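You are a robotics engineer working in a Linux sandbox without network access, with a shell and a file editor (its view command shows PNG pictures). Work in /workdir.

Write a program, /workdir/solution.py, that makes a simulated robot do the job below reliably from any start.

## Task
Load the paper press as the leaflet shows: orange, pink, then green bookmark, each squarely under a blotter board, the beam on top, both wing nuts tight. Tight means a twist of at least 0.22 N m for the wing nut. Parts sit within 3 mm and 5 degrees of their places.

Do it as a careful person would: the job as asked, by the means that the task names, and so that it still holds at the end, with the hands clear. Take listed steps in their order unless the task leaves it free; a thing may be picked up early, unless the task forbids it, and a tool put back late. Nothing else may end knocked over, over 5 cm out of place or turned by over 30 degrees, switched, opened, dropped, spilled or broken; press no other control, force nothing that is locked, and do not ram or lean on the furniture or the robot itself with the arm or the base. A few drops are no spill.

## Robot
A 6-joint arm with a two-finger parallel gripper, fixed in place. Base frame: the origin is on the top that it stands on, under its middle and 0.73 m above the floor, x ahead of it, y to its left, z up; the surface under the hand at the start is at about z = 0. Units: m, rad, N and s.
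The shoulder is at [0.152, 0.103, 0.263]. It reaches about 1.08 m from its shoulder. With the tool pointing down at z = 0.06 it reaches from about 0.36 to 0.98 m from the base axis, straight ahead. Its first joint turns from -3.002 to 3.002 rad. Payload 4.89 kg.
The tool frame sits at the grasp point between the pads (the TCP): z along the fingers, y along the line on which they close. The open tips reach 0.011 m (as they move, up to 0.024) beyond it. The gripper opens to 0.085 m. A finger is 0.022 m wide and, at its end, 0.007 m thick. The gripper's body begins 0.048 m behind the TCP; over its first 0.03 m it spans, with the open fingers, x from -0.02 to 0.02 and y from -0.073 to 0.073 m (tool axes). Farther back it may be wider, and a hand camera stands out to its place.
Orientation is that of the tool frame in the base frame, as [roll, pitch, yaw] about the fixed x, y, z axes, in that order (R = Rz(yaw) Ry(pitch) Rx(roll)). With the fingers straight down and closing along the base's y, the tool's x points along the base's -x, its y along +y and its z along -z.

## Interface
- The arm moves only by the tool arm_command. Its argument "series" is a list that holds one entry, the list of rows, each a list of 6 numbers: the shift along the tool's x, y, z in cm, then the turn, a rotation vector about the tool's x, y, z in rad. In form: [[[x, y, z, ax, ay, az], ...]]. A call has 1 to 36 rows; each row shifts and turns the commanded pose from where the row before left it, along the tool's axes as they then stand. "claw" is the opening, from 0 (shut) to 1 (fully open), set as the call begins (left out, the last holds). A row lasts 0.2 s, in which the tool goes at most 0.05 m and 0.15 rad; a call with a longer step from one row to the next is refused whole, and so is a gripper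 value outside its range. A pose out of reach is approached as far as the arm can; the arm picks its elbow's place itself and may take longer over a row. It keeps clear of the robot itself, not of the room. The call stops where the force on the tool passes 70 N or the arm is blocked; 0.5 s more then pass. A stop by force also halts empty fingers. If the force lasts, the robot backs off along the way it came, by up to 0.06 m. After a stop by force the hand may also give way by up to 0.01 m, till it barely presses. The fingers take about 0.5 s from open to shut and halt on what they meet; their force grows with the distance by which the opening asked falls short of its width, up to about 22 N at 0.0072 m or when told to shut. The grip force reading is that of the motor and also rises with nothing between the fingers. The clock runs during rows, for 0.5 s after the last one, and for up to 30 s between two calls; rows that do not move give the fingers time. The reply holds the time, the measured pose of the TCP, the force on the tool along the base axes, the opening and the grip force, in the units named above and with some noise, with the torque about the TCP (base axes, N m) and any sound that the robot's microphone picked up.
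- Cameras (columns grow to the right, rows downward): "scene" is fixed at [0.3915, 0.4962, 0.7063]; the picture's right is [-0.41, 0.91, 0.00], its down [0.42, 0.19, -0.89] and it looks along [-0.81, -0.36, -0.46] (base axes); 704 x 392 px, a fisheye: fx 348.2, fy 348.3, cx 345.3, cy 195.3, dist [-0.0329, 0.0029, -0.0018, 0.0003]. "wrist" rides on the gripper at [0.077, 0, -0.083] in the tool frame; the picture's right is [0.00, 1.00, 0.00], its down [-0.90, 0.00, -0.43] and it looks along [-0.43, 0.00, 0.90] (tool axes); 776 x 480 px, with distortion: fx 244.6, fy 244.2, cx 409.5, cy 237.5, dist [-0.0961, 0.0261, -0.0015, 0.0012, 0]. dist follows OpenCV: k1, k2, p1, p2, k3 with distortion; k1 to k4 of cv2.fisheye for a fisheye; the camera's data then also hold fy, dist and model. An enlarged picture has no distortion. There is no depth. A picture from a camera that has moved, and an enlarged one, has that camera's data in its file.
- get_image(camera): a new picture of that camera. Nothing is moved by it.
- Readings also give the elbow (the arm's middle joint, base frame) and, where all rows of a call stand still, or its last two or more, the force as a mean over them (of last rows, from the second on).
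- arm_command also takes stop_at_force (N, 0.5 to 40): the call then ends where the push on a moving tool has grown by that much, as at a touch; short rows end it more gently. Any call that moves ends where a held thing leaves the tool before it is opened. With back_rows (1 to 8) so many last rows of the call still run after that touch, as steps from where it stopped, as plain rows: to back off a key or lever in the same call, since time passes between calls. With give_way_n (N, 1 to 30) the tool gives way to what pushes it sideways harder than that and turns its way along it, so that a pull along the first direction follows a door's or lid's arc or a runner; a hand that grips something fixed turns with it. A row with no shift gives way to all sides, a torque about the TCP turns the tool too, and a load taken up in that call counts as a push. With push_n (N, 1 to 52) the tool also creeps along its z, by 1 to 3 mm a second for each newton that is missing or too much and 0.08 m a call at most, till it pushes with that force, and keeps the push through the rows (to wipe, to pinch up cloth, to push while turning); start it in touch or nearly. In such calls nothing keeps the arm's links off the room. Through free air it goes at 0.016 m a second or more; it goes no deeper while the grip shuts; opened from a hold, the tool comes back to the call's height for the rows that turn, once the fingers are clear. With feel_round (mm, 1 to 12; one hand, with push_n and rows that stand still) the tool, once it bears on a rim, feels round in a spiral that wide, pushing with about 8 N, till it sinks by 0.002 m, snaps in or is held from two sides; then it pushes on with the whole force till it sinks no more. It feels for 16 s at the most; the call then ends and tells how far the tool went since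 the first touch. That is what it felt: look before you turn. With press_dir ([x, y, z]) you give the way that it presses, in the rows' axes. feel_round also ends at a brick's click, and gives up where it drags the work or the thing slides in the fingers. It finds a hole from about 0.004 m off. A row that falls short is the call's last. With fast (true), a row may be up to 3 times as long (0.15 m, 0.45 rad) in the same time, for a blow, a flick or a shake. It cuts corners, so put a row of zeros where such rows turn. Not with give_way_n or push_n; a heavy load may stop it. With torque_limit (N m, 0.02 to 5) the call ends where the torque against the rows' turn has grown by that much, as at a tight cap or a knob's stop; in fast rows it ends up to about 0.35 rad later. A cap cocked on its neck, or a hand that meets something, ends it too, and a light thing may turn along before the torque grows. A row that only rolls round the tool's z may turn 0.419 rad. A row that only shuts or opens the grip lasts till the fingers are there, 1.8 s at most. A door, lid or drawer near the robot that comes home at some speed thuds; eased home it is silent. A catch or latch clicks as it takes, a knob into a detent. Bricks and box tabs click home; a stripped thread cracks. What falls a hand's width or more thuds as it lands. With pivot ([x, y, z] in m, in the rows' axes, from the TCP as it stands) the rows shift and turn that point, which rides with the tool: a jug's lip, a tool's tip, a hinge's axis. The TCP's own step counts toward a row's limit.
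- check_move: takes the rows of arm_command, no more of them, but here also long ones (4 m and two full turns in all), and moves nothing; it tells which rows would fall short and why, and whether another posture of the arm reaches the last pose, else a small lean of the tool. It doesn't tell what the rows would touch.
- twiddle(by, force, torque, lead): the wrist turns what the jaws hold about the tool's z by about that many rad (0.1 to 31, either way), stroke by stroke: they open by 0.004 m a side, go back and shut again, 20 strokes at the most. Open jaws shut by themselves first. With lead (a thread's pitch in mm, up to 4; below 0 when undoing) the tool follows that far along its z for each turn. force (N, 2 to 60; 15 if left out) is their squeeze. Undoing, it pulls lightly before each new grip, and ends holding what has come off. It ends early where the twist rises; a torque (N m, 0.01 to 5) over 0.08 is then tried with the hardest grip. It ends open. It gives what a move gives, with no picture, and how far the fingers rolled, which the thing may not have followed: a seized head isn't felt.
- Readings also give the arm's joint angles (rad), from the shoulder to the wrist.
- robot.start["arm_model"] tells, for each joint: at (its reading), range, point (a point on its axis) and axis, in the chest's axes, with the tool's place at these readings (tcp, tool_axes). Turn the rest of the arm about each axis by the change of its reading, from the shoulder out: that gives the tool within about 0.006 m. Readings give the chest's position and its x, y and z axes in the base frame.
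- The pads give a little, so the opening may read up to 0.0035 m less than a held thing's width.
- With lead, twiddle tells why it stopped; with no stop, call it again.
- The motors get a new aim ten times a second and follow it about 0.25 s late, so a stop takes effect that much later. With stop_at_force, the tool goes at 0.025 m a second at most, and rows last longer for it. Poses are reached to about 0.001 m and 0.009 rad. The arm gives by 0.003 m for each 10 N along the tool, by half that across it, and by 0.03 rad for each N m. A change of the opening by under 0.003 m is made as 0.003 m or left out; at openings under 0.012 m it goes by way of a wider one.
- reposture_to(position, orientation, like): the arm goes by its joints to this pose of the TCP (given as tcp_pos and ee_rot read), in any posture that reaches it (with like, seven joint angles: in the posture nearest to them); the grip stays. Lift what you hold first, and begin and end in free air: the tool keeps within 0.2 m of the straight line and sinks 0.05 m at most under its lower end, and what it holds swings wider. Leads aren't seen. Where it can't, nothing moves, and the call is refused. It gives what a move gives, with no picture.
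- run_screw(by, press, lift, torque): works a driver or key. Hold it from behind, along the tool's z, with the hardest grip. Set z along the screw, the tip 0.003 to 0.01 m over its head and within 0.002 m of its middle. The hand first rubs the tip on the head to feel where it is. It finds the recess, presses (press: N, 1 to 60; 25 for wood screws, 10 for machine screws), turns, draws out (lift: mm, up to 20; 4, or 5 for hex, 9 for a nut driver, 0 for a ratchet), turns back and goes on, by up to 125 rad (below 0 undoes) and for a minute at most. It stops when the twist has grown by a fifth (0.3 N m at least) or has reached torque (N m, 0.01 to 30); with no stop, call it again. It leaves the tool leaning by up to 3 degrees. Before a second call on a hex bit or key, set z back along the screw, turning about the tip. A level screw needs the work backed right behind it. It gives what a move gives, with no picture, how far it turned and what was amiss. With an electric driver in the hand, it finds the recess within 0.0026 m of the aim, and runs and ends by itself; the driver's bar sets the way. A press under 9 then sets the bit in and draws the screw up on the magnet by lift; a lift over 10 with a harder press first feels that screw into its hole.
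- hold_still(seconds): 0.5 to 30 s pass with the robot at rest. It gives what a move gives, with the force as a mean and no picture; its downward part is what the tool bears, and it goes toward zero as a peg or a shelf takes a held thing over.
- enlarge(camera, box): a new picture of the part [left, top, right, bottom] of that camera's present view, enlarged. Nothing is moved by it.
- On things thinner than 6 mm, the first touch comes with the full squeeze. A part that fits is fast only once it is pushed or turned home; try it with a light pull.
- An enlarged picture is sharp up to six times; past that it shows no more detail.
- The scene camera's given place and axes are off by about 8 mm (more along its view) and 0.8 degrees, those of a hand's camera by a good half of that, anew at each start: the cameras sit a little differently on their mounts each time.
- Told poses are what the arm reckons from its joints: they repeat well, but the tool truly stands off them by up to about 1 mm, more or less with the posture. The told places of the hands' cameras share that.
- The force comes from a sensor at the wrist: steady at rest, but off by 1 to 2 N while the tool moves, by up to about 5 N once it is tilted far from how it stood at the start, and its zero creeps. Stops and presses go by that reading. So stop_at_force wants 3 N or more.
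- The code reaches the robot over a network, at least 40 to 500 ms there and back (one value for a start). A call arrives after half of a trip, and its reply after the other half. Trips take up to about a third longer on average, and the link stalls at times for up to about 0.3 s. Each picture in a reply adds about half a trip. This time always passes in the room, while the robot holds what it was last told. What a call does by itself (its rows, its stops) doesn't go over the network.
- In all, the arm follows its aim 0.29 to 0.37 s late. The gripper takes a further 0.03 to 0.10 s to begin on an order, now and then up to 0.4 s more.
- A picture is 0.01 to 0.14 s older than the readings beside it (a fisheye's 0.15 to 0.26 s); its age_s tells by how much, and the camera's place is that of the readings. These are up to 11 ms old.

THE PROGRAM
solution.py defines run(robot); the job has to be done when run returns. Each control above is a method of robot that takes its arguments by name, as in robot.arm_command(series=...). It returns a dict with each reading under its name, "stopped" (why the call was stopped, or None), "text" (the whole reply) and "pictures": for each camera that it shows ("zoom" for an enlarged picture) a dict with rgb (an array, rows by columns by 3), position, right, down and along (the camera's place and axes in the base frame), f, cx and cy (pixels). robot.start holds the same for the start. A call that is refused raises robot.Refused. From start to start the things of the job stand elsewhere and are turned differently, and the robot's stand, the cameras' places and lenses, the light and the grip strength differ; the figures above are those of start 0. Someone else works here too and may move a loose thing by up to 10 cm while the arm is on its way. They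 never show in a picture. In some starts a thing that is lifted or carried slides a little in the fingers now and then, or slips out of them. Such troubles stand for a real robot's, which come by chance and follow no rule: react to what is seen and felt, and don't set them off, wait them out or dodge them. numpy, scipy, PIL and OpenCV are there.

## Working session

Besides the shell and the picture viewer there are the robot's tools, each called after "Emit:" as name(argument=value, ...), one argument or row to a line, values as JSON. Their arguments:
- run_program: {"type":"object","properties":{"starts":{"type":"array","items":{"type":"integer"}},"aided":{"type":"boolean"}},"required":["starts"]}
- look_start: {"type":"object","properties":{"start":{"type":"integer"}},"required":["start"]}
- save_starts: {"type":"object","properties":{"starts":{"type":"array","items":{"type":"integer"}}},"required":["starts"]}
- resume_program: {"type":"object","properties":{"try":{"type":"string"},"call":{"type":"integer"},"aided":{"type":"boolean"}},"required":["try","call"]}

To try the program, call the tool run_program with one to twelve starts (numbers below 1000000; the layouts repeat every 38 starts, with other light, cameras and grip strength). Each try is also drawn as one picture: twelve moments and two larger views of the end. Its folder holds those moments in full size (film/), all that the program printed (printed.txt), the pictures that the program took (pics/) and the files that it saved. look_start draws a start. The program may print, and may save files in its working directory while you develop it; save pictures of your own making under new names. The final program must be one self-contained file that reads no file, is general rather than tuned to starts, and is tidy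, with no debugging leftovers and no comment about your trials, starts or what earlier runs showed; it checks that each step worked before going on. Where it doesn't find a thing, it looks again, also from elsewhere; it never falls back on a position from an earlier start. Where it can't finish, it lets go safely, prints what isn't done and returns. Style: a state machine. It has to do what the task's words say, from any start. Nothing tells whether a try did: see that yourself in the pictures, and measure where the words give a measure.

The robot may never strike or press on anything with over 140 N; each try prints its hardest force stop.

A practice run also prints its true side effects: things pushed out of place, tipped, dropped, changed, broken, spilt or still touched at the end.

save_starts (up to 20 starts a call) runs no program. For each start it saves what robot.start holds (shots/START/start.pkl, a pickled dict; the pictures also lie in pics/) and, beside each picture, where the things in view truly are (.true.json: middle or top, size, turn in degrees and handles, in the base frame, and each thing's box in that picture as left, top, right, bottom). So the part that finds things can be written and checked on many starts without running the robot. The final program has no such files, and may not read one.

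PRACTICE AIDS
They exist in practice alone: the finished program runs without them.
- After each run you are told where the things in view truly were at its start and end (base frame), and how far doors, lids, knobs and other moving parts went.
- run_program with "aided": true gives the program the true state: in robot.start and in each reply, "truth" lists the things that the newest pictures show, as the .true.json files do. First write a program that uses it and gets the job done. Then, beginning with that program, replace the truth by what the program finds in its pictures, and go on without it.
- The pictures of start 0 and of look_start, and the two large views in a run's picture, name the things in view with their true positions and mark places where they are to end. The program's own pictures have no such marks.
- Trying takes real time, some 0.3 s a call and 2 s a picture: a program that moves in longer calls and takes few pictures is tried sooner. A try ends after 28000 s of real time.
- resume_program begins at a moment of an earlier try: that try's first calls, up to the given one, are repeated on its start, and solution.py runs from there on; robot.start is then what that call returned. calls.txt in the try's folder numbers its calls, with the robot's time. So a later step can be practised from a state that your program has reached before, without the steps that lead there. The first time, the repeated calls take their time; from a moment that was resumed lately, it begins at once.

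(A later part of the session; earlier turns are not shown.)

```bash
cd /workdir && cat src/50_plan.py && sed -n 1,330p src/60_job.py
```

```text
# ---------------------------------------------------------------- room for the hand

CAMERA_BOX = ((0.03, -0.024, -0.125), (0.095, 0.024, -0.078))
WRIST_BOXES = [((-0.04, -0.04, -0.19), (0.04, 0.04, -0.15)), ((-0.055, -0.055, -0.29), (0.055, 0.055, -0.19))]
BACK_LIMIT = (pose((0.455, 0, 0), turn(Y * 0.35)), (0, -2, -0.1), (0.2, 2, 0.29))      # keeps off the leaflet's slope
TIP_FLATS = np.array([(-0.0205, 0, 0.0155), (0.0205, 0, 0.0155)])       # where a nut's wings are widest
NUT_SPAN = 0.041
STANDING_LEAN = -1.2        # the tool's lean as it stands a nut on the table
FALLS_UPRIGHT = 0.4         # a nut let go at up to this tilt surely drops onto its hub


def box_surface(low, high, spacing):
    axes = [np.linspace(a, b, int(np.ceil((b - a) / spacing)) + 1) for a, b in zip(low, high)]
    points = np.stack(np.meshgrid(*axes), -1).reshape(-1, 3)
    return points[(np.isclose(points, low) | np.isclose(points, high)).any(1)]


@functools.lru_cache
def hand_points(opening):
    boxes = hand_boxes(opening) + [CAMERA_BOX] + WRIST_BOXES
    return np.vstack([box_surface(low, high, 0.004 if high[2] > 0 else 0.007 if high[2] > -0.07 else 0.02)
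                      for low, high in boxes])


def clearance(points, boxes):
    """About the least distance from the points to the boxes (frame, low corner, high corner)."""
    least = 1.0
    for frame, low, high in boxes:
        local = apply(inverse(frame), points)
        beyond = np.maximum(low - local, local - high).T
        least = min(least, np.maximum(np.maximum(beyond[0], beyond[1]), beyond[2]).min())
        if least < 0:
            break
    return least


def room_for(hand, grip, obstacles):
    """The least room that the hand has as it comes in to a pose."""
    room = clearance(apply(grip, hand), obstacles)
    return room if room < 0 else min(room, clearance(apply(grip @ pose((0, 0, -0.02)), hand), obstacles))


def box_under(frame, kind, margin=0.0):
    """A flat part with all that is under it."""
    low, high = part_box(kind)
    return frame, (low[0], low[1] - margin, -0.2), (high[0], high[1] + margin, 0)


def post_box(frame, x, y, radius, top):
    return frame, (x - radius, y - radius, -0.05), (x + radius, y + radius, top)


def nut_box(place):
    return pose(place), (-0.022, -0.022, -0.03), (0.022, 0.022, 0.013)


def is_upright(nut):
    return tilt_of(nut) < 0.3


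class NutGrip:
    """A way to take a nut: from wing tip to wing tip, or across the wings merely to move it."""

    def __init__(self, nut, quarter, skew, lean, slide, depth, gap):
        self.by_tips, self.upright = quarter % 2 == 1, is_upright(nut)
        axes = pointing_down(yaw_of(nut) + quarter * np.pi / 2 + skew, lean)
        points = apply(nut, NUT_POINTS)
        across = points @ axes[:, 1]
        self.span = np.ptp(across)
        self.opening, reach = round(self.span + gap, 3), finger_reach(self.span)
        holds = apply(nut, TIP_FLATS if self.by_tips else [(0, 0, 0.008 if self.upright else 0.021)])
        middle = holds.mean(0)
        tool = pose(middle + axes @ (slide, across.min() + self.span / 2 - middle @ axes[:, 1], depth - reach), axes)
        lowest = apply(tool, [(x, 0, reach) for x in (-0.011, 0.011)])[:, 2].min()
        floor = max(points[:, 2].min(), 0)
        self.tool = shifted(tool, Z * max(floor + 0.001 - lowest, 0))
        self.grazes = holds[:, 2].min() < floor + 0.005       # then the fingertips feel for the floor
        self.held = inverse(self.tool) @ nut
        holds = apply(inverse(self.tool), holds)
        bite = reach + WING_T / 2 - holds[:, 2].max()
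        self.holds = bite > 0.0015 and np.abs(holds[:, 0]).max() < 0.0105
        self.stands_it = self.by_tips and self.held[0, 2] > 0.3     # the wings point to the camera's side
        left_over = tilt_of(pose(rotation=pointing_down(0, STANDING_LEAN)) @ self.held)
        # A nut that lies too far over to be stood up in one go is first laid on its side.
        self.parking_lean = STANDING_LEAN + (np.pi / 2 - left_over) * (left_over > FALLS_UPRIGHT + 0.2)
        self.merit = 150 * min(bite, 0.008) + 100 * gap - 10 * abs(skew)
        if self.upright:
            self.merit += 4 * self.by_tips - 10 * abs(lean) - 100 * abs(slide)
        else:
            self.merit += (self.stands_it * np.clip(2.5 - 3 * (left_over - FALLS_UPRIGHT), 0.5, 2.5)
                           - 2 * abs(lean) - 60 * abs(slide - 0.003 * self.stands_it))


def nut_grips(nut, obstacles):
    """The grips on a nut that touch nothing else, the best first; room adds to a grip's merit."""
    choices = itertools.product(range(4), (0, 0.15, -0.15, 0.3, -0.3), (0, 0.2, -0.2, 0.35, -0.35, 0.55),
                                (0, -0.003, 0.003, -0.006, 0.006), (0.008, 0.004, 0), (0.008, 0.005))
    waiting = sorted((grip for grip in (NutGrip(nut, *choice) for choice in choices) if grip.holds),
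                     key=lambda grip: grip.merit)
    free = []
    while waiting or free:
        if free and (not waiting or free[-1].merit >= waiting[-1].merit):
            yield free.pop()
            continue
        grip = waiting.pop()
        room = room_for(hand_points(grip.opening), grip.tool, obstacles)
        if room > 0.0003:
            grip.merit -= 500 * max(0.004 - room, 0)
            free = sorted(free + [grip], key=lambda grip: grip.merit)


# ---------------------------------------------------------------- the job

WORK_MIDDLE = np.array([0.24, -0.53, 0.0])
LOOKOUTS = ((0, 0), (0, 0.25), (0, -0.28), (-0.22, -0.05), (-0.18, -0.3))      # about that middle
PARKING = list(itertools.product((0.05, 0.08, 0.11, 0.14, 0.02), (-0.52, -0.6, -0.68, -0.56, -0.64, -0.72)))

TIP_DEPTH = {"board": 0.007, "beam": 0.013, **dict.fromkeys(BOOKMARKS, 0.0045)}
GRIP_TRIES = {"board": 3, "beam": 6, **dict.fromkeys(BOOKMARKS, 2)}       # before the part is shifted
PINCH_LEAN = -0.5       # on a flat support, only the corners of leaning fingertips get hold of a bookmark
LANE = 0.105            # how far beside the press's middle line the parts are carried
CARRY_LIFT = 0.016      # and how far above their seats

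PROBES = MM * np.array([(0, 0, 0), (0, 0, 0), (1.2, 0, 0), (-1.2, 0, 0), (0, 1.2, 0), (0, -1.2, 0)])

NUT_GRIP_HEIGHT = 0.030     # of the TCP over the hub's foot
ROLL_LIMIT = 2.9
FORK_OPENING, FORK_PLAY = 0.024, 0.72       # and the turn until the fingers meet the wings
# Stud and twist (N m).  One nut alone would tip the beam, so both are run down and then tightened in turn.
TIGHTENING = ((1, 0.15), (0, 0.3), (1, 0.4), (0, 0.4), (1, 0.4))

PATIENCE = 100      # so many states may pass without progress


class Job:
    def __init__(self, robot):
        self.arm = Arm(robot)
        self.press = None               # the base's top face
        self.layers = 0                 # how many parts of STACK lie in the press
        self.standing = []              # loose nuts that were seen to stand on their hubs
        self.threaded = [None, None]    # the nuts on the studs, in the frame of the press
        self.tight = 0                  # how many steps of TIGHTENING are done
        self.overviews = []
        self.rests = []                 # boxes round the parts on their rails
        self.beam_rest = self.beam = None
        self.brass = []                 # places where a loose nut may lie
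        self.lead = None                # where to look first for the thing in work
        self.part = self.nut = None     # where that thing lay before it was taken
        self.origin = None              # the tool's pose as it was taken
        self.grip = None
        self.bad_grips = []
        self.putting_down = False
        self.reviewed = False           # whether the press was seen from above after a doubt

    # ---- what is known

    @property
    def kind(self):
        return STACK[self.layers]

    @property
    def stacked(self):
        return self.layers == len(STACK)

    @property
    def stud(self):
        """The first stud whose nut is not yet down at the beam, or None."""
        return next((index for index, nut in enumerate(self.threaded) if nut is None or gap_under(nut) > 0.0004), None)

    @property
    def progress(self):
        return self.layers, sum(nut is not None for nut in self.threaded), self.tight, len(self.standing)

    def seat(self, layers, lift=0.0):
        """Where the top face of so many layers belongs."""
        return self.press @ pose((0, 0, stack_height(layers) + lift))

    def press_boxes(self):
        boxes = [box_under(self.press, "base")]
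        boxes += [box_under(self.seat(n), kind) for n, kind in enumerate(STACK[:self.layers], 1) if kind not in BOOKMARKS]
        tops = [(STUD_R, STUD_TOP) if nut is None else (NUT_SPAN / 2, nut[2, 3] + 0.022) for nut in self.threaded]
        return boxes + [post_box(self.press, x, 0, *top) for x, top in zip(STUDS[:, 0], tops)]

    def floor_at(self, place):
        """The height of the stack, the base or the table, whichever is under a place."""
        return max((frame[2, 3] for frame, low, high in self.press_boxes()[:-2]
                    if clearance([(*place[:2], 0)], [(frame, low, high)]) < 0), default=0.0)

    def obstacles(self, nut):
        """What the hand has to miss as it takes or leaves a nut."""
        middle = apply(nut, NUT_MIDDLE)
        boxes = self.press_boxes() + self.rests + [BACK_LIMIT]
        boxes += [nut_box(place) for place in self.brass if np.linalg.norm((place - middle)[:2]) > 0.025]
        if self.beam_rest is not None:
            pegs = [post_box(self.beam_rest, x, 0.028, 0.0035, 0.008) for x in (-0.05, 0.05)]
            boxes += [box_under(self.beam_rest, "beam rest")] + pegs
            if not self.stacked:
                boxes.append(box_under(self.beam, "beam"))
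        return boxes

    def is_untried(self, tool):
        changes = (change_between(tool, bad) for bad in self.bad_grips)
        return all(np.linalg.norm(c[:3]) > 0.0028 or np.linalg.norm(c[3:]) > 0.12 for c in changes)

    # ---- looking

    def overview(self, index):
        """A picture from one of the lookouts, taken once until forgotten."""
        while len(self.overviews) <= index:
            middle = WORK_MIDDLE + (*LOOKOUTS[len(self.overviews)], 0)
            self.arm.visit(pose(middle + (0.09, 0, 0.33), pointing_down(np.pi, -0.4)), FULL_OPENING)
            self.overviews.append((self.arm.zoom(middle + box_corners((-0.24, -0.26, 0), (0.24, 0.26, 0))), middle))
        return self.overviews[index]

    def sightings(self, kind, heights, lookouts=range(len(LOOKOUTS))):
        """Places of a kind of part, from one lookout after another."""
        for view, middle in map(self.overview, lookouts):
            yield from find_parts(view, kind, middle, (0.24, 0.3), heights)

    def brass_seen(self, index):
        view, middle = self.overview(index)
        return self.brass_in(view, middle, (0.26, 0.28))

    def brass_in(self, view, middle, half):
        """Places on the table or on the press where a picture shows brass, other than on the studs."""
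        for nut in self.threaded:
            if nut is not None:
                view.hide(apply(self.press @ nut, box_corners((-0.022, -0.01, 0), (0.022, 0.01, 0.023))))
        return [place for floor in sorted({0.0, self.press[2, 3], self.floor_at(self.press[:3, 3])})
                for place in brass_spots(view, middle, half, floor + 0.012)
                if abs(self.floor_at(place) - floor) < 0.02 and clearance([place], [BACK_LIMIT]) > 0]

    def hover(self, frame, aside, opening):
        """Puts the camera over a flat part, or that far to its side."""
        level = flat_pose(frame[:3, 3], yaw_of(frame))
        self.arm.visit(level @ pose((-0.012, aside, max(0.115, 0.14 - frame[2, 3])), pointing_down(0)), opening)

    def press_points(self):
        studs = box_corners((-0.105, -0.01, STUD_TOP), (0.105, 0.01, STUD_TOP))
        return np.vstack([around(self.press, "base", 0.006), apply(self.press, studs)])

    def fit_press(self, view, seed, reaches=(3, 1.5, 1)):
        return Fit([view], PressEdges(stack_height(min(self.layers + 1, len(STACK)))), seed, LYING, reaches)

    def check_press(self, sure=False):
        """Measures the press anew from above.  Unless sure of its place, looks round for it if it is not seen."""
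        model, top = (MODEL["beam"], stack_height(len(STACK))) if self.stacked else (PressEdges(0), 0.0)
        for _ in range(3):
            self.arm.visit(self.press @ pose((-0.018, 0, 0.135), pointing_down(0)), 0.07)
            view = self.arm.zoom(self.press_points())
            fit = self.fit_press(view, self.press, (1.5, 1) if sure else (3, 1.5, 1))
            if sure or (fit.score > 0.5 and (fit.sides > 0.45).sum() >= 3):
                self.press = fit.frame
                return view
            wide = self.arm.look()
            seeds = search(wide, model, self.press[:3, 3], 0.14, self.press[2, 3] + top, 12)
            fits = [self.fit_press(wide, same_way_round(shifted(seed, -top * Z)), (8, 5, 3, 1.5, 1)) for seed in seeds]
            self.press = max(fits, key=lambda fit: fit.score * fit.seen ** 0.5).frame
        raise Setback("the press is not to be seen")

    def press_is_unchanged(self):
        """A look from beside the press, since a held part would hide it from above."""
        view = self.arm.zoom(self.press_points())
        view.hide(around(self.arm.load, self.kind, 0.002))
        return self.is_outlined(view, self.layers, 0.003)

    def is_outlined(self, view, layers, tolerance):
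        """Whether a picture of the press shows the edges of the top one of so many layers in their place."""
        seat = self.seat(layers)
        fit = Fit([view], MODEL[("base", *STACK)[layers]], seat, LYING, (3, 1.5, 1))
        error = change_between(seat, fit.frame)
        return fit.score > 0.5 and np.linalg.norm(error[:2]) < tolerance and abs(error[5]) < 0.045

    def is_seated(self, view, layers, tolerance):
        return self.is_outlined(view, layers, tolerance) and looks_like(STACK[layers - 1], view, self.seat(layers))

    def inspect(self, kind, guess):
        """The pose of a loose part at or near a guess, from close above it; None if it is not there."""
        for _ in range(4):
            views = []
            for aside in (0.018, -0.018) if kind == "beam" else (0.045, 0):     # the beam's side looks like its top
                self.hover(guess, aside, SIZE[kind][1] + 0.016)
                views.append(self.arm.zoom(around(guess, kind, 0.014)))
            fit = fit_part(views, kind, guess)
            if convincing(kind, views[-1], fit) and apart(fit.frame, guess) < 0.012 and self.is_loose(kind, fit.frame):
                return fit.frame
            heights = [SIZE[kind][2] + 0.006, 0.035, 0.06]
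            found = [frame for frame in find_parts(self.arm.look(), kind, guess[:3, 3], 0.16, heights)
                     if self.is_loose(kind, frame)]
            if not found:
                return None
            guess = min(found, key=lambda frame: apart(frame, guess))
        return None

    def is_loose(self, kind, frame):
        """False for the press itself and for the boards that are already in it."""
        return kind != "board" or apart(frame, self.press) > 0.02 or (
            frame[2, 3] > self.seat(self.layers)[2, 3] + 0.005)

    def nut_views(self, place):
        """Close pictures of a place from three sides."""
        views = []
        for offset in ((0.04, -0.06), (-0.04, -0.06), (0, 0.03)):
            self.arm.visit(pose(place + (*offset, 0.125), pointing_down(np.pi / 2)), FULL_OPENING)
            views.append(self.arm.zoom(place + box_corners((-0.03, -0.03, -0.012), (0.03, 0.03, 0.012))))
            for frame, low, high in self.press_boxes()[:-2]:
                if frame[2, 3] > place[2]:
                    views[-1].hide(apply(frame, box_corners((*low[:2], -0.008), high)))
        return views

    def inspect_nut(self, place):
        """The pose of a loose nut at or near a place; None if there is none."""
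        for _ in range(2):
            nut = find_nut(self.nut_views(place), place)
            if nut is not None and is_near(apply(nut, NUT_MIDDLE), place, 0.018) and self.is_wanted(nut[:3, 3]):
                return nut
            spots = list(filter(self.is_wanted, self.brass_in(self.arm.look(), place, 0.13)))
            if not spots:
                return None
            place = min(spots, key=lambda spot: np.linalg.norm(spot - place))
        return None

    def is_wanted(self, place):
        """False for a nut that is on its stud and, until the stack is built, for one that stands ready."""
        settled = [self.press @ nut for nut in self.threaded if nut is not None] if self.stacked else self.standing
        return not any(is_near(place, nut[:3, 3], 0.02) for nut in settled)

    def forget_nut(self, place):
        self.standing = [nut for nut in self.standing if not is_near(nut[:3, 3], place, 0.025)]
        self.brass = [other for other in self.brass if not is_near(other, place, 0.025)]

    def nut_on_stud(self, index):
        """The pose, in the frame of the press, of the nut that is seen on a stud; None if there is none."""
        views = self.nut_views(apply(self.press, STUDS[index]) + 0.002 * Z)
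        seeds = [self.press @ flat_pose(STUDS[index] - drop * Z, yaw)
                 for drop in (0.002, 0.008, 0.014) for yaw in np.radians(np.arange(0, 180, 12))]
        seeds.sort(key=lambda seed: Fit(views, NUT_TOP, seed, UPRIGHT, (3,)).score)
        fit = max((Fit(views, NUT_TOP, seed, UPRIGHT, (3, 2, 1.5, 1, 0.7)) for seed in seeds[-6:]), key=lambda fit: fit.score)
        nut = inverse(self.press) @ fit.frame
        if fit.score < 0.6 or not is_near(nut[:3, 3], STUDS[index], 0.003):
            return None
        return flat_pose((*STUDS[index, :2], nut[2, 3]), yaw_of(nut))

    def measure_held(self):
        """Finds how the held flat part sits in the fingers; tells by how much that is news."""
        guess = self.arm.load
        view = self.arm.zoom(around(guess, self.kind, 0.008))
        changes = [(slide, 0, 0, 0, pitch, 0) for pitch in (0, -0.08, 0.08, -0.2, 0.2) for slide in (0, -0.008, 0.008)]
        best = Fit([view], MODEL[self.kind], guess, HELD, (1.5, 1))
        for change in changes:
            if best.score > 0.85 and best.sides.min() > 0.4:
                break
            fit = Fit([view], MODEL[self.kind], nudged(guess, np.array(change)), HELD, (5, 3, 3, 1.5, 1))
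            best = fit if fit.score > best.score + 0.02 else best
        if best.score < 0.55:
            raise Setback(f"the {NAMES[self.kind]} is not seen in the fingers")
        before, self.arm.held = self.arm.held, inverse(self.arm.tool) @ best.frame
        return np.abs(apply(before, STUDS * (1, 1, 0)) - apply(self.arm.held, STUDS * (1, 1, 0))).max()

    # ---- states: each does a step, checks it and names the next state

    def choose(self):
        if self.press is None:
            return self.find_press
        if self.layers == 0 and len(self.standing) < 2:
            return self.find_nut
        if not self.stacked:
            return self.find_part
        if self.stud is not None:
            return self.find_nut if self.threaded[self.stud] is None else self.screw_down
        return self.tighten if self.tight < len(TIGHTENING) else self.finish

    def find_press(self):
        arm = self.arm
        arm.move(arm.within_reach(shifted(arm.tool, Z * max(0.35 - arm.tool[2, 3], 0))))
        arm.swing_toward(WORK_MIDDLE)
        arm.visit(pose(WORK_MIDDLE + (0.1, 0, 0.38), pointing_down(np.pi, -0.4)), FULL_OPENING)
        arm.camera.cast = colour_cast(arm.look(), WORK_MIDDLE)
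        for self.press in self.sightings("base", [SIZE["base"][2]]):
            self.press[2, 3] = SIZE["base"][2]
            views = []
            for *place, heading, lean in ((0, -0.08, 0.14, 0, 0), (0, 0.1, 0.14, 0, 0), (-0.03, 0, 0.14, np.pi / 2, 0),
                                          (0.02, 0, 0.2, 0, -0.4), (0, 0, 0.14, -np.pi / 2, 0), (-0.01, 0, 0.12, 0, 0)):
                arm.visit(self.press @ pose(place, pointing_down(heading, lean)))
                views.append(arm.zoom(self.press_points()))
            self.press = calibrate(arm.camera, views, self.press)
            if self.press is not None:
                self.press = self.fit_press(views[-1], self.press).frame
                return self.survey
        self.press = None
        raise Setback("the press was not found")

    def survey(self):
        """Notes what stands round the nuts."""
        self.rests = [box_under(frame, kind, 0.014) for kind in ("board", *BOOKMARKS)
                      for frame in self.sightings(kind, [SIZE[kind][2] + RAIL_TOP], [1 + (kind == "board")])
                      if self.is_loose(kind, frame)]
        self.brass = self.brass_seen(0)
        guess = next(self.sightings("beam", [0.026]), None)
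        self.beam = None if guess is None else self.inspect("beam", guess)
        if self.beam is not None:
            self.beam_rest = self.beam @ pose((0, 0.03, -SIZE["beam"][2]))
        return self.choose

    # ---- states for the flat parts

    def find_part(self):
        kind = self.kind
        leads = [] if self.lead is None else [self.lead]
        self.lead = None
        heights = [SIZE[kind][2] + 0.012, self.seat(self.layers + 1)[2, 3]]
        for guess in itertools.chain(leads, self.sightings(kind, heights)):
            if self.is_loose(kind, guess):
                self.part = self.inspect(kind, guess)
                if self.part is not None:
                    return self.take_part
        raise Setback(f"the {NAMES[kind]} was not found")

    def grips_for(self, kind):
        """Tool poses on the part that leave the hand room there and in the press, the best first."""
        _, width, thickness = SIZE[kind]
        leans, places = (0, 0.08, 0.16, -0.16, 0.3, -0.3), (0, 0.025, -0.025)
        if kind in BOOKMARKS:
            on_rails = abs(self.part[2, 3] - RAIL_TOP - thickness) < 0.003 and tilt_of(self.part) < 0.05
            leans = (0, -0.25, PINCH_LEAN) if on_rails else (PINCH_LEAN, PINCH_LEAN - 0.2)
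            places += (-0.066,)
        choices = sorted(itertools.product(leans, places), key=lambda choice: abs(choice[0]) + 8 * abs(choice[1]))
        hand = hand_points(width + 0.010)
        hand = hand[hand[:, 2] < finger_reach(width) - 0.014]
        for heading, (lean, along) in itertools.product((0, np.pi), choices):
            tips = pose((along, 0, 0.007 * abs(np.sin(lean)) - TIP_DEPTH[kind]), pointing_down(0, lean))
            grip = tips @ pose((0, 0, -finger_reach(width)))
            here = self.part @ flat_pose((0, 0, 0), heading) @ grip
            if all(clearance(apply(tool, hand), self.press_boxes()) > 0.001 for tool in (here, self.seat(self.layers + 1) @ grip)):
                yield here

    def take_part(self):
        arm, kind = self.arm, self.kind
        _, width, thickness = SIZE[kind]
```

```bash
cd /workdir && sed -n 330,760p src/60_job.py
```

```text
        _, width, thickness = SIZE[kind]
        self.lead, self.nut, self.putting_down = self.part, None, False
        off_seat, roll = change_between(self.seat(self.layers + 1), self.part), abs(self.part[2, 1])
        if (kind in BOOKMARKS and abs(off_seat[2]) < 0.004 and tilt_of(self.part) < 0.06
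                and np.linalg.norm(off_seat[:2]) < 0.045 and len(self.bad_grips) < 4):
            return self.slide_part
        grips = self.grips_for(kind) if roll < 0.1 + 30 * thickness and len(self.bad_grips) < GRIP_TRIES[kind] else ()
        grip = next((g for g in grips if self.is_untried(g) and arm.can_come_to(g)), None)
        if grip is None:
            self.bad_grips, self.overviews = [], []
            return self.topple_part if roll > 0.1 else self.drag_part
        self.bad_grips.append(grip)
        arm.come_to(grip, width + 0.010, TIP_DEPTH[kind] + 0.012)
        if arm.feel(grip, 4) and not arm.is_at(grip, 0.005):
            raise Setback(f"the fingers came down on something at the {NAMES[kind]}")
        arm.grip(width - 0.004 if kind in BOOKMARKS else 0)
        if abs(arm.opening - width + 0.0015) > 0.003 or not arm.holds:
            raise Setback(f"the fingers did not get the {NAMES[kind]}")
        self.origin = arm.tool
        arm.held = inverse(arm.tool) @ same_way_round(self.part, arm.tool[:3, 0])
        arm.lift(0.02)
        self.bad_grips = []
        self.measure_held()
        return self.carry_part

    def put_fingertips(self, place, heading, opening):
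        """Comes straight down toward a place; tells whether the fingertips met something."""
        tools = [pose(place + finger_reach(opening) * Z, pointing_down(heading + half)) for half in (0, np.pi)]
        tool = next(filter(self.arm.can_come_to, tools), None)
        if tool is None:
            raise Setback(f"the {NAMES[self.kind]} is out of reach")
        self.bad_grips.append(tool)
        self.arm.come_to(tool, opening, max(self.part[2, 3] - place[2], 0) + 0.014)
        return self.arm.feel(tool, 3.5)

    def shove(self, goal, place, opening):
        """Presses the fingertips on a place of the part and slides it to a pose."""
        arm = self.arm
        if not self.put_fingertips(place - 0.008 * Z, yaw_of(self.part) + np.pi / 2, opening):
            raise Setback(f"the fingertips did not meet the {NAMES[self.kind]}")
        way = arm.path([goal @ inverse(flat_pose(self.part[:3, 3], yaw_of(self.part))) @ arm.tool], 0.002, 0.03)
        arm.command([STILL] * 2 + way + [STILL], push_n=4)
        arm.move(shifted(arm.tool, 0.03 * Z))
        self.lead = goal

    def slide_part(self):
        """Slides a bookmark that lies askew on the stack into its place."""
        seat = same_way_round(self.seat(self.layers + 1), self.part[:3, 0])
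        seat[2, 3] = self.part[2, 3]
        self.shove(seat, (seat[:3, 3] + self.part[:3, 3]) / 2, FULL_OPENING)
        return self.check_layer

    def drag_part(self):
        """Draws a part that cannot be gripped where it lies out from the press."""
        middle = self.part[:3, 3]
        self.shove(flat_pose(middle + 0.035 * self.press[:3, 1] * self.side_of(self.part), yaw_of(self.part)), middle, 0)
        self.bad_grips = []
        return self.find_part

    def topple_part(self):
        """Pushes aslant at one end of a leaning part, so that it slides down and lies flat."""
        arm, part = self.arm, same_way_round(self.part, self.press[:3, 3] - self.part[:3, 3])
        along, downhill = unit(part[:3, 0] * (1, 1, 0)), unit(part[:3, 2] * (1, 1, 0))
        place = apply(part, (-SIZE[self.kind][0] / 2, 0, 0)) - 0.02 * along + 0.006 * downhill
        place[2] = max(place[2] - 0.03, 0.001)
        if self.put_fingertips(place, yaw_of(part) + np.pi / 2, 0):
            arm.move(shifted(arm.tool, 0.002 * Z))
        arm.feel(shifted(arm.tool, 0.012 * along), 6)
        arm.feel(shifted(arm.tool, 0.04 * along + 0.03 * downhill), 6)
        arm.move(shifted(arm.tool, 0.002 * Z - 0.012 * along), shifted(arm.tool, 0.04 * Z - 0.012 * along))
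        self.lead = flat_pose((*(part[:3, 3] + 0.04 * along + 0.02 * downhill)[:2], SIZE[self.kind][2]), yaw_of(part))
        self.bad_grips = []
        return self.find_part

    def side_of(self, frame):
        """1 for the open side of the press, -1 for a place alongside it on the beam's side."""
        along, across, _ = apply(inverse(self.press), frame[:3, 3])
        return -1 if across < -0.03 and abs(along) < 0.18 else 1

    def way_clear(self, frames):
        """Whether the held part and the hand miss the press on a way through these poses of the part."""
        points = np.vstack([box_surface(*part_box(self.kind), 0.006),
                            apply(inverse(self.arm.held), hand_points(round(self.arm.opening, 3)))])
        return all(clearance(apply(nudged(a, t * change_between(a, b)), points), self.press_boxes()) > 0.005
                   for a, b in zip(frames, frames[1:]) for t in np.linspace(0, 1, 15))

    def carry(self, goal):
        """Takes the held part to a pose: round the press and low, so that a slip does no harm; else over it."""
        arm, start = self.arm, self.arm.load
        ends = [apply(inverse(self.press), frame[:3, 3]) for frame in (start, goal)]
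        past_stud = STUD_X + 0.012 + SIZE[self.kind][0] / 2
        corner = (np.clip(max(ends[0][0], ends[1][0], key=abs), -past_stud, past_stud),
                  max(ends[0][1], ends[1][1], key=lambda across: across * self.side_of(start)))
        low = max(self.seat(self.layers + 1, CARRY_LIFT)[2, 3], start[2, 3])
        high = self.press[2, 3] + STUD_TOP + 0.012 + SIZE[self.kind][2] + 0.12 * np.sin(tilt_of(start))
        for height, corners in ((low, [self.press @ pose((*corner, 0))]), (max(high, low), [])):
            frames = [shifted(frame, Z * (height - frame[2, 3])) for frame in (start, *corners, goal)]
            way = [arm.within_reach(frame @ inverse(arm.held)) for frame in frames]
            if self.way_clear([tool @ arm.held for tool in way]) and arm.reaches(*way):
                break
        if not corners:
            arm.lift(height - start[2, 3])
        arm.move(*way, goal @ inverse(arm.held))

    def in_lane(self, side, height):
        """The place on that side of the press for a part whose top is that high."""
        place = self.press @ pose((0, LANE * side, 0))
        return shifted(place, Z * (height - place[2, 3]))

    def carry_part(self):
        self.carry(self.in_lane(self.side_of(self.part), self.seat(self.layers + 1, CARRY_LIFT)[2, 3]))
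        if not self.reviewed and not self.press_is_unchanged():
            self.reviewed = True
            raise Setback("the press is not as it was left")
        self.measure_held()
        return self.lay_part

    def seated_tool(self, lift=0.0, offset=(0, 0, 0)):
        """The tool's pose with the held part that far over its seat."""
        return shifted(self.seat(self.layers + 1, lift), offset) @ inverse(self.arm.held)

    def align(self, lift, offset=(0, 0, 0), *by_way_of):
        """Brings the held part that far over its seat, and again if it sits otherwise in the fingers."""
        for _ in range(3):
            self.arm.move(*by_way_of, self.seated_tool(lift, offset), tolerance=0.0006)
            by_way_of = ()
            if self.measure_held() < 0.0007:
                return

    def thread_part(self):
        """Gets the holes of the held part over the studs."""
        arm, over_studs = self.arm, STUD_TOP - stack_height(self.layers)
        for offset in PROBES:
            above = self.seated_tool(over_studs + 0.012)
            self.align(over_studs + 0.004, offset, shifted(arm.tool, Z * max(above[2, 3] - arm.tool[2, 3], 0)), above)
            entered = self.seated_tool(over_studs - 0.006, offset)
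            if any(not arm.feel(entered, force, 0.002) for force in (3.5, 4.5)) and self.measure_held() < 0.002:
                return
        raise Setback(f"the {NAMES[self.kind]} caught on a stud")

    def lay_part(self):
        arm, kind = self.arm, self.kind
        if kind in BOOKMARKS:
            self.align(0.008, (0, 0, 0), self.seated_tool(CARRY_LIFT))
        else:
            self.thread_part()
        seated = self.seated_tool()
        for force in (4, 6, 8, 10):
            arm.feel(shifted(seated, -0.002 * Z), force)
            if arm.tool[2, 3] - seated[2, 3] < (0.006 if kind in BOOKMARKS else 0.003):
                break
        arm.let_go(SIZE[kind][1] + 0.014)
        return self.check_layer

    def check_layer(self):
        self.reviewed = False
        if not self.is_seated(self.check_press(), self.layers + 1, 0.002 if self.kind in BOOKMARKS else 0.003):
            self.lead = self.seat(self.layers + 1)
            raise Setback(f"the {NAMES[self.kind]} does not lie in its place")
        self.layers += 1
        self.lead, self.bad_grips = None, []
        return self.choose

    def put_back(self):
        """Sets the held part down where it came from, or beside the press if it came from on top of it."""
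        arm, place = self.arm, self.origin @ self.arm.held
        if place[2, 3] > 0.03 or tilt_of(place) > 0.15:
            place = self.in_lane(1, SIZE[self.kind][2])
        if apart(arm.load, place) > 0.01:
            self.carry(shifted(place, 0.02 * Z))
        arm.feel(shifted(place, -0.002 * Z) @ inverse(arm.held), 4)
        arm.let_go(SIZE[self.kind][1] + 0.014)
        self.lead = place
        return self.review_stack

    def review_stack(self):
        """With nothing else on the press, makes sure that the last layer is still in its place."""
        view = self.check_press()
        if self.layers and not self.is_seated(view, self.layers, 0.0025):
            self.layers -= 1
            self.lead, self.reviewed = self.seat(self.layers + 1), False
        return self.choose

    # ---- states for the nuts

    def find_nut(self):
        leads = [] if self.lead is None else [self.lead]
        self.lead = None
        known = [apply(nut, NUT_MIDDLE) for nut in leads + self.standing]
        seen = (place for index in range(len(LOOKOUTS)) for place in self.brass_seen(index))
        tried = []
        for place in filter(self.is_wanted, itertools.chain(known, seen)):
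            if any(np.linalg.norm(place - other) < 0.015 for other in tried):
                continue
            tried.append(place)
            self.nut = self.inspect_nut(place)
            self.forget_nut(place)
            if self.nut is None:
                continue
            self.forget_nut(apply(self.nut, NUT_MIDDLE))
            self.brass.append(apply(self.nut, NUT_MIDDLE))
            if self.stacked or not is_upright(self.nut) or self.floor_at(self.nut[:3, 3]):
                return self.take_nut
            self.standing.append(self.nut)
            return self.choose
        raise Setback("a wing nut was not found")

    def take_nut(self):
        arm = self.arm
        obstacles = [box for box in self.obstacles(self.nut) if clearance([apply(self.nut, (0, 0, 0.004))], [box]) > 0]
        grips = itertools.islice((g for g in nut_grips(self.nut, obstacles) if self.is_untried(g.tool)), 60)
        self.grip = grip = next((g for g in grips if arm.can_come_to(g.tool)), None)
        self.lead, self.putting_down = self.nut, False
        if grip is None:
            raise Setback("there is no room to take a wing nut")
        self.bad_grips.append(grip.tool)
        arm.come_to(grip.tool, grip.opening, 0.022)
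        if arm.feel(shifted(grip.tool, -0.003 * Z * grip.grazes), 4) and not arm.is_at(grip.tool, 0.003):
            raise Setback("the fingers came down on something at a wing nut")
        arm.grip(grip.span - 0.005 if grip.by_tips else 0.008)
        if not arm.holds or (grip.by_tips and abs(arm.opening - grip.span + 0.0005) > 0.0025):
            raise Setback("the fingers did not get a wing nut")
        arm.held = inverse(arm.tool) @ self.nut
        self.forget_nut(apply(self.nut, NUT_MIDDLE))
        if arm.feel(arm.tool @ pose((0, 0, -0.02)), 5 + max(arm.force[2], 0), 0.005):
            arm.let_go(grip.opening)
            raise Setback("a wing nut is caught and cannot be lifted")
        self.bad_grips.pop()
        self.lead = None
        ready = self.stacked and grip.upright and grip.by_tips
        arm.move(shifted(arm.tool, 0.02 * Z), step=0.02, opening=0 if ready else None)
        return self.start_nut if ready else self.park_nut

    def parking_poses(self):
        """Tool poses that set the held nut down in the open, upright or ready to be stood up."""
        if self.grip.stands_it:
            turns = [pointing_down(np.pi / 2, self.grip.parking_lean)]
        else:
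            wings = self.nut[:3, 1 if self.grip.upright else 2]
            turns = [turn(Z * (heading - np.arctan2(wings[1], wings[0]))) @ self.grip.tool[:3, :3]
                     for heading in (np.pi / 2, np.pi, 0)]
        for axes, place in itertools.product(turns, PARKING):
            nut = pose(rotation=axes) @ self.arm.held
            tool = pose((*place - apply(nut, NUT_MIDDLE)[:2], -apply(nut, NUT_POINTS)[:, 2].min()), axes)
            others = [nut_box(other) for other in self.brass]
            if (abs(self.arm.roll_at(tool)) < 2.9 and clearance([(*place, 0)], others) > 0.045
                    and clearance(apply(tool, hand_points(0.06)), others + self.rests + self.press_boxes()) > 0.008):
                yield tool

    def park_nut(self):
        arm = self.arm
        for tool in self.parking_poses():
            upright = pose((*tool[:2, 3], CLEAR_HEIGHT), pointing_down(heading_and_swing(tool)[0]))
            way = upright, shifted(tool, 0.05 * Z), shifted(tool, 0.012 * Z)
            if arm.reaches(*way, tool):
                break
        else:
            raise Setback("there is no room to set a wing nut down")
        arm.travel(upright, step=0.035)
        arm.move(*way[1:], step=0.02)
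        arm.feel(shifted(tool, -0.004 * Z), 3.5, 0.002)
        self.lead = arm.load
        self.brass.append(apply(self.lead, NUT_MIDDLE))
        arm.let_go(arm.opening + 0.016)
        arm.move(shifted(arm.tool, 0.05 * Z), step=0.015)
        self.overviews = []
        return self.check_nuts if self.stacked and self.putting_down else self.find_nut

    def measure_held_nut(self):
        """Finds how the nut sits in the fingers; tells whether it hangs straight enough for a stud."""
        view = self.arm.zoom(apply(self.arm.load, box_corners((-0.028, -0.015, -0.003), (0.028, 0.015, 0.025))))
        view.hidden[:] = 0
        guess = view.tool @ self.arm.held
        close = NutView(view, apply(guess, NUT_MIDDLE))
        fit = fit_nut([close], [guess], (0.003, 0.003, 0, 0.2, 0, 0.02)) if close.valid else None
        if fit is None:
            return False
        slide = apply(fit.frame, NUT_MIDDLE) - apply(guess, NUT_MIDDLE)
        self.arm.held = inverse(view.tool) @ shifted(guess, slide)
        return np.linalg.norm(slide) < 0.003 and tilt_of(fit.frame) < 0.08

    def start_nut(self):
        """Sets the held nut on the free stud and works it down to where the thread begins."""
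        arm, stud = self.arm, apply(self.press, STUDS[self.stud])
        axes = pointing_down(yaw_of(self.press) + 1.0)
        for offset in PROBES[1:]:
            arm.travel(pose(stud + 0.012 * Z - axes @ arm.held[:3, 3], axes), step=0.03)
            if not self.measure_held_nut():
                raise Setback("the wing nut hangs askew in the fingers")
            on_top = pose(stud + offset - axes @ arm.held[:3, 3], axes)
            arm.move(shifted(on_top, 0.003 * Z), step=0.01, tolerance=0.0006)
            if not arm.feel(shifted(on_top, -(LEAD_IN + 0.004) * Z), 4, 0.002):
                arm.lift(0.02, 4)
                raise Setback("the wing nut did not meet its stud")
            for _ in range(5):
                if on_top[2, 3] - arm.tool[2, 3] > LEAD_IN - 0.002:
                    yaw = yaw_of(inverse(self.press) @ arm.load)
                    self.threaded[self.stud], arm.held = flat_pose(STUDS[self.stud] - LEAD_IN * Z, yaw), None
                    return self.screw_down
                if not arm.roll_by(0.6, 0.1, push_n=5, torque_limit=0.15):
                    break
            arm.lift(0.012, 4)
        raise Setback("the wing nut did not go onto its stud")

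    def reach_round(self, index, quarter):
        """Brings the open fingers round a nut on its stud, with the wrist wound back.  They close
        along the wings (quarter 1) or across them (quarter 0)."""
        arm, nut = self.arm, self.press @ self.threaded[index]
        grips = [nut @ pose(Z * NUT_GRIP_HEIGHT, pointing_down((quarter + half) * np.pi / 2)) for half in (0, 2)]
        grip = min(grips, key=lambda grip: (arm.roll_at(grip) + ROLL_LIMIT) % (2 * np.pi))
        arm.grip(NUT_SPAN + 0.011)
        if apart(arm.tool, grip) < 0.006 and arm.tool[2, 3] < grip[2, 3] + 0.004:
            arm.roll_by(arm.roll_at(grip) - arm.roll)
            arm.move(grip, tolerance=0.001)
            return
        arm.move(shifted(arm.tool, Z * max(grip[2, 3] + 0.035 - arm.tool[2, 3], 0)), shifted(grip, 0.035 * Z))
        arm.move(shifted(grip, 0.018 * Z), tolerance=0.001)
        if arm.feel(grip):
            raise Setback("the fingers came down on a wing nut")

    def turn_nut(self, index, most, step, play=0.0, **options):
        """Turns the hand, and with it the nut, by up to an angle; tells whether the twist stopped it."""
        arm, before = self.arm, self.arm.roll
        arm.roll_by(min(most, ROLL_LIMIT - before), step, **options)
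        if arm.stopped and "torque" not in arm.stopped:
            raise Setback(arm.stopped.split(";")[0])
        turned = arm.roll - before - play
        self.threaded[index] = self.threaded[index] @ flat_pose(-Z * PITCH * turned / (2 * np.pi), -turned)
        return bool(arm.stopped)

    def screw_down(self):
        """Gives a nut half a turn, and so on until it is about down on the beam."""
        arm, index = self.arm, self.stud
        self.reach_round(index, 1)
        free = arm.force
        arm.grip(0)
        if not arm.holds or abs(arm.opening - NUT_SPAN) > 0.0025:
            raise Setback("the fingers did not get the wing nut on its stud")
        options = {"push_n": 4} if self.threaded[index][2, 3] > STUD_TOP - LEAD_IN - 0.001 else {}
        resisted = self.turn_nut(index, np.pi, 0.3, torque_limit=0.25, **options)
        self.press = shifted(self.press, 0.00007 * (arm.force - free) * (1, 1, 0))     # the stud pulls toward its axis
        return self.screw_down if self.stud == index and not resisted else self.check_nuts

    def leave_nut(self):
        self.arm.grip(NUT_SPAN + 0.014)
        self.arm.move(shifted(self.arm.tool, 0.04 * Z), step=0.02)

    def check_nuts(self):
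        """Looks whether the nuts are on their studs, how far down they are and how they are turned."""
        self.leave_nut()
        self.threaded = [self.nut_on_stud(index) for index in range(len(STUDS))]
        before, any_seen = self.press, any(nut is not None for nut in self.threaded)
        self.check_press(any_seen)
        if not any_seen and apart(before, self.press) > 0.002:
            return self.check_nuts
        for nut in self.threaded:
            if nut is None or gap_under(nut) > 0.0012:
                self.tight = 0
            else:
                nut[2, 3] = stack_height(len(STACK))
        return self.choose

    def tighten(self):
        """Pushes the wings round with the half-open fingers, which takes no friction."""
        index, torque = TIGHTENING[self.tight]
        self.reach_round(index, 0)
        self.arm.grip(FORK_OPENING)
        if self.arm.opening > FORK_OPENING + 0.003:
            raise Setback("the fingers did not get round the wing nut on its stud")
        if self.turn_nut(index, np.pi + FORK_PLAY, 0.06, FORK_PLAY, torque_limit=torque):
            self.tight += 1
        elif gap_under(self.threaded[index]) < -0.003:
            raise Setback("a wing nut does not get tight")
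        return self.tighten if self.tight < len(TIGHTENING) else self.check_nuts

    # ---- ending, and setbacks

    def finish(self):
        self.arm.visit(self.press @ pose((0, 0.05, 0.22), pointing_down(0)))
        print("The press is loaded and both wing nuts are tight.")

    def release(self):
        """Lowers what the hand holds until it rests, lets go and rises."""
        arm = self.arm
        carrying, arm.held = arm.held is not None, None
        if carrying:
            arm.feel(shifted(arm.tool, -Z * (arm.tool[2, 3] - 0.015)), 4)
        arm.grip(min(max(arm.opening, 0.04) + 0.012, FULL_OPENING))
        arm.go(shifted(arm.tool, 0.04 * Z), step=0.02)

    def recover(self):
        """Gets the hand free after a setback, and names the state that looks at what has happened."""
        arm = self.arm
        self.overviews = []
        if arm.held is not None and not self.putting_down:
            self.putting_down = True
            return self.put_back if self.nut is None else self.park_nut
        lost, arm.lost = arm.lost if arm.held is None else arm.load, None
        self.release()
        if self.stacked:
            return self.check_nuts
        if lost is None or self.nut is not None:
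            return self.choose
        self.lead = flat_pose((*lost[:2, 3], self.floor_at(lost[:3, 3]) + 0.012), yaw_of(lost))
        return self.check_layer if apart(lost, self.press) < 0.02 else self.choose

    def give_up(self):
        undone = [f"lay the {NAMES[kind]}" for kind in STACK[self.layers:]]
        undone += ["put a wing nut on its stud" for nut in self.threaded if nut is None]
        print("Not done:", ", ".join(undone + ["tighten the wing nuts"]))
        with contextlib.suppress(Setback, self.arm.robot.Refused):
            self.release()


def run(robot):
    job = Job(robot)
    state, best, idle = job.choose, job.progress, 0
    while state:
        try:
            state = state()
        except (Setback, robot.Refused, ValueError) as setback:
            print("Setback:", setback)
            state = job.recover
        idle = 0 if job.progress > best else idle + 1
        best = max(best, job.progress)
        if idle > PATIENCE and state:
            state, idle = job.give_up, 0
```

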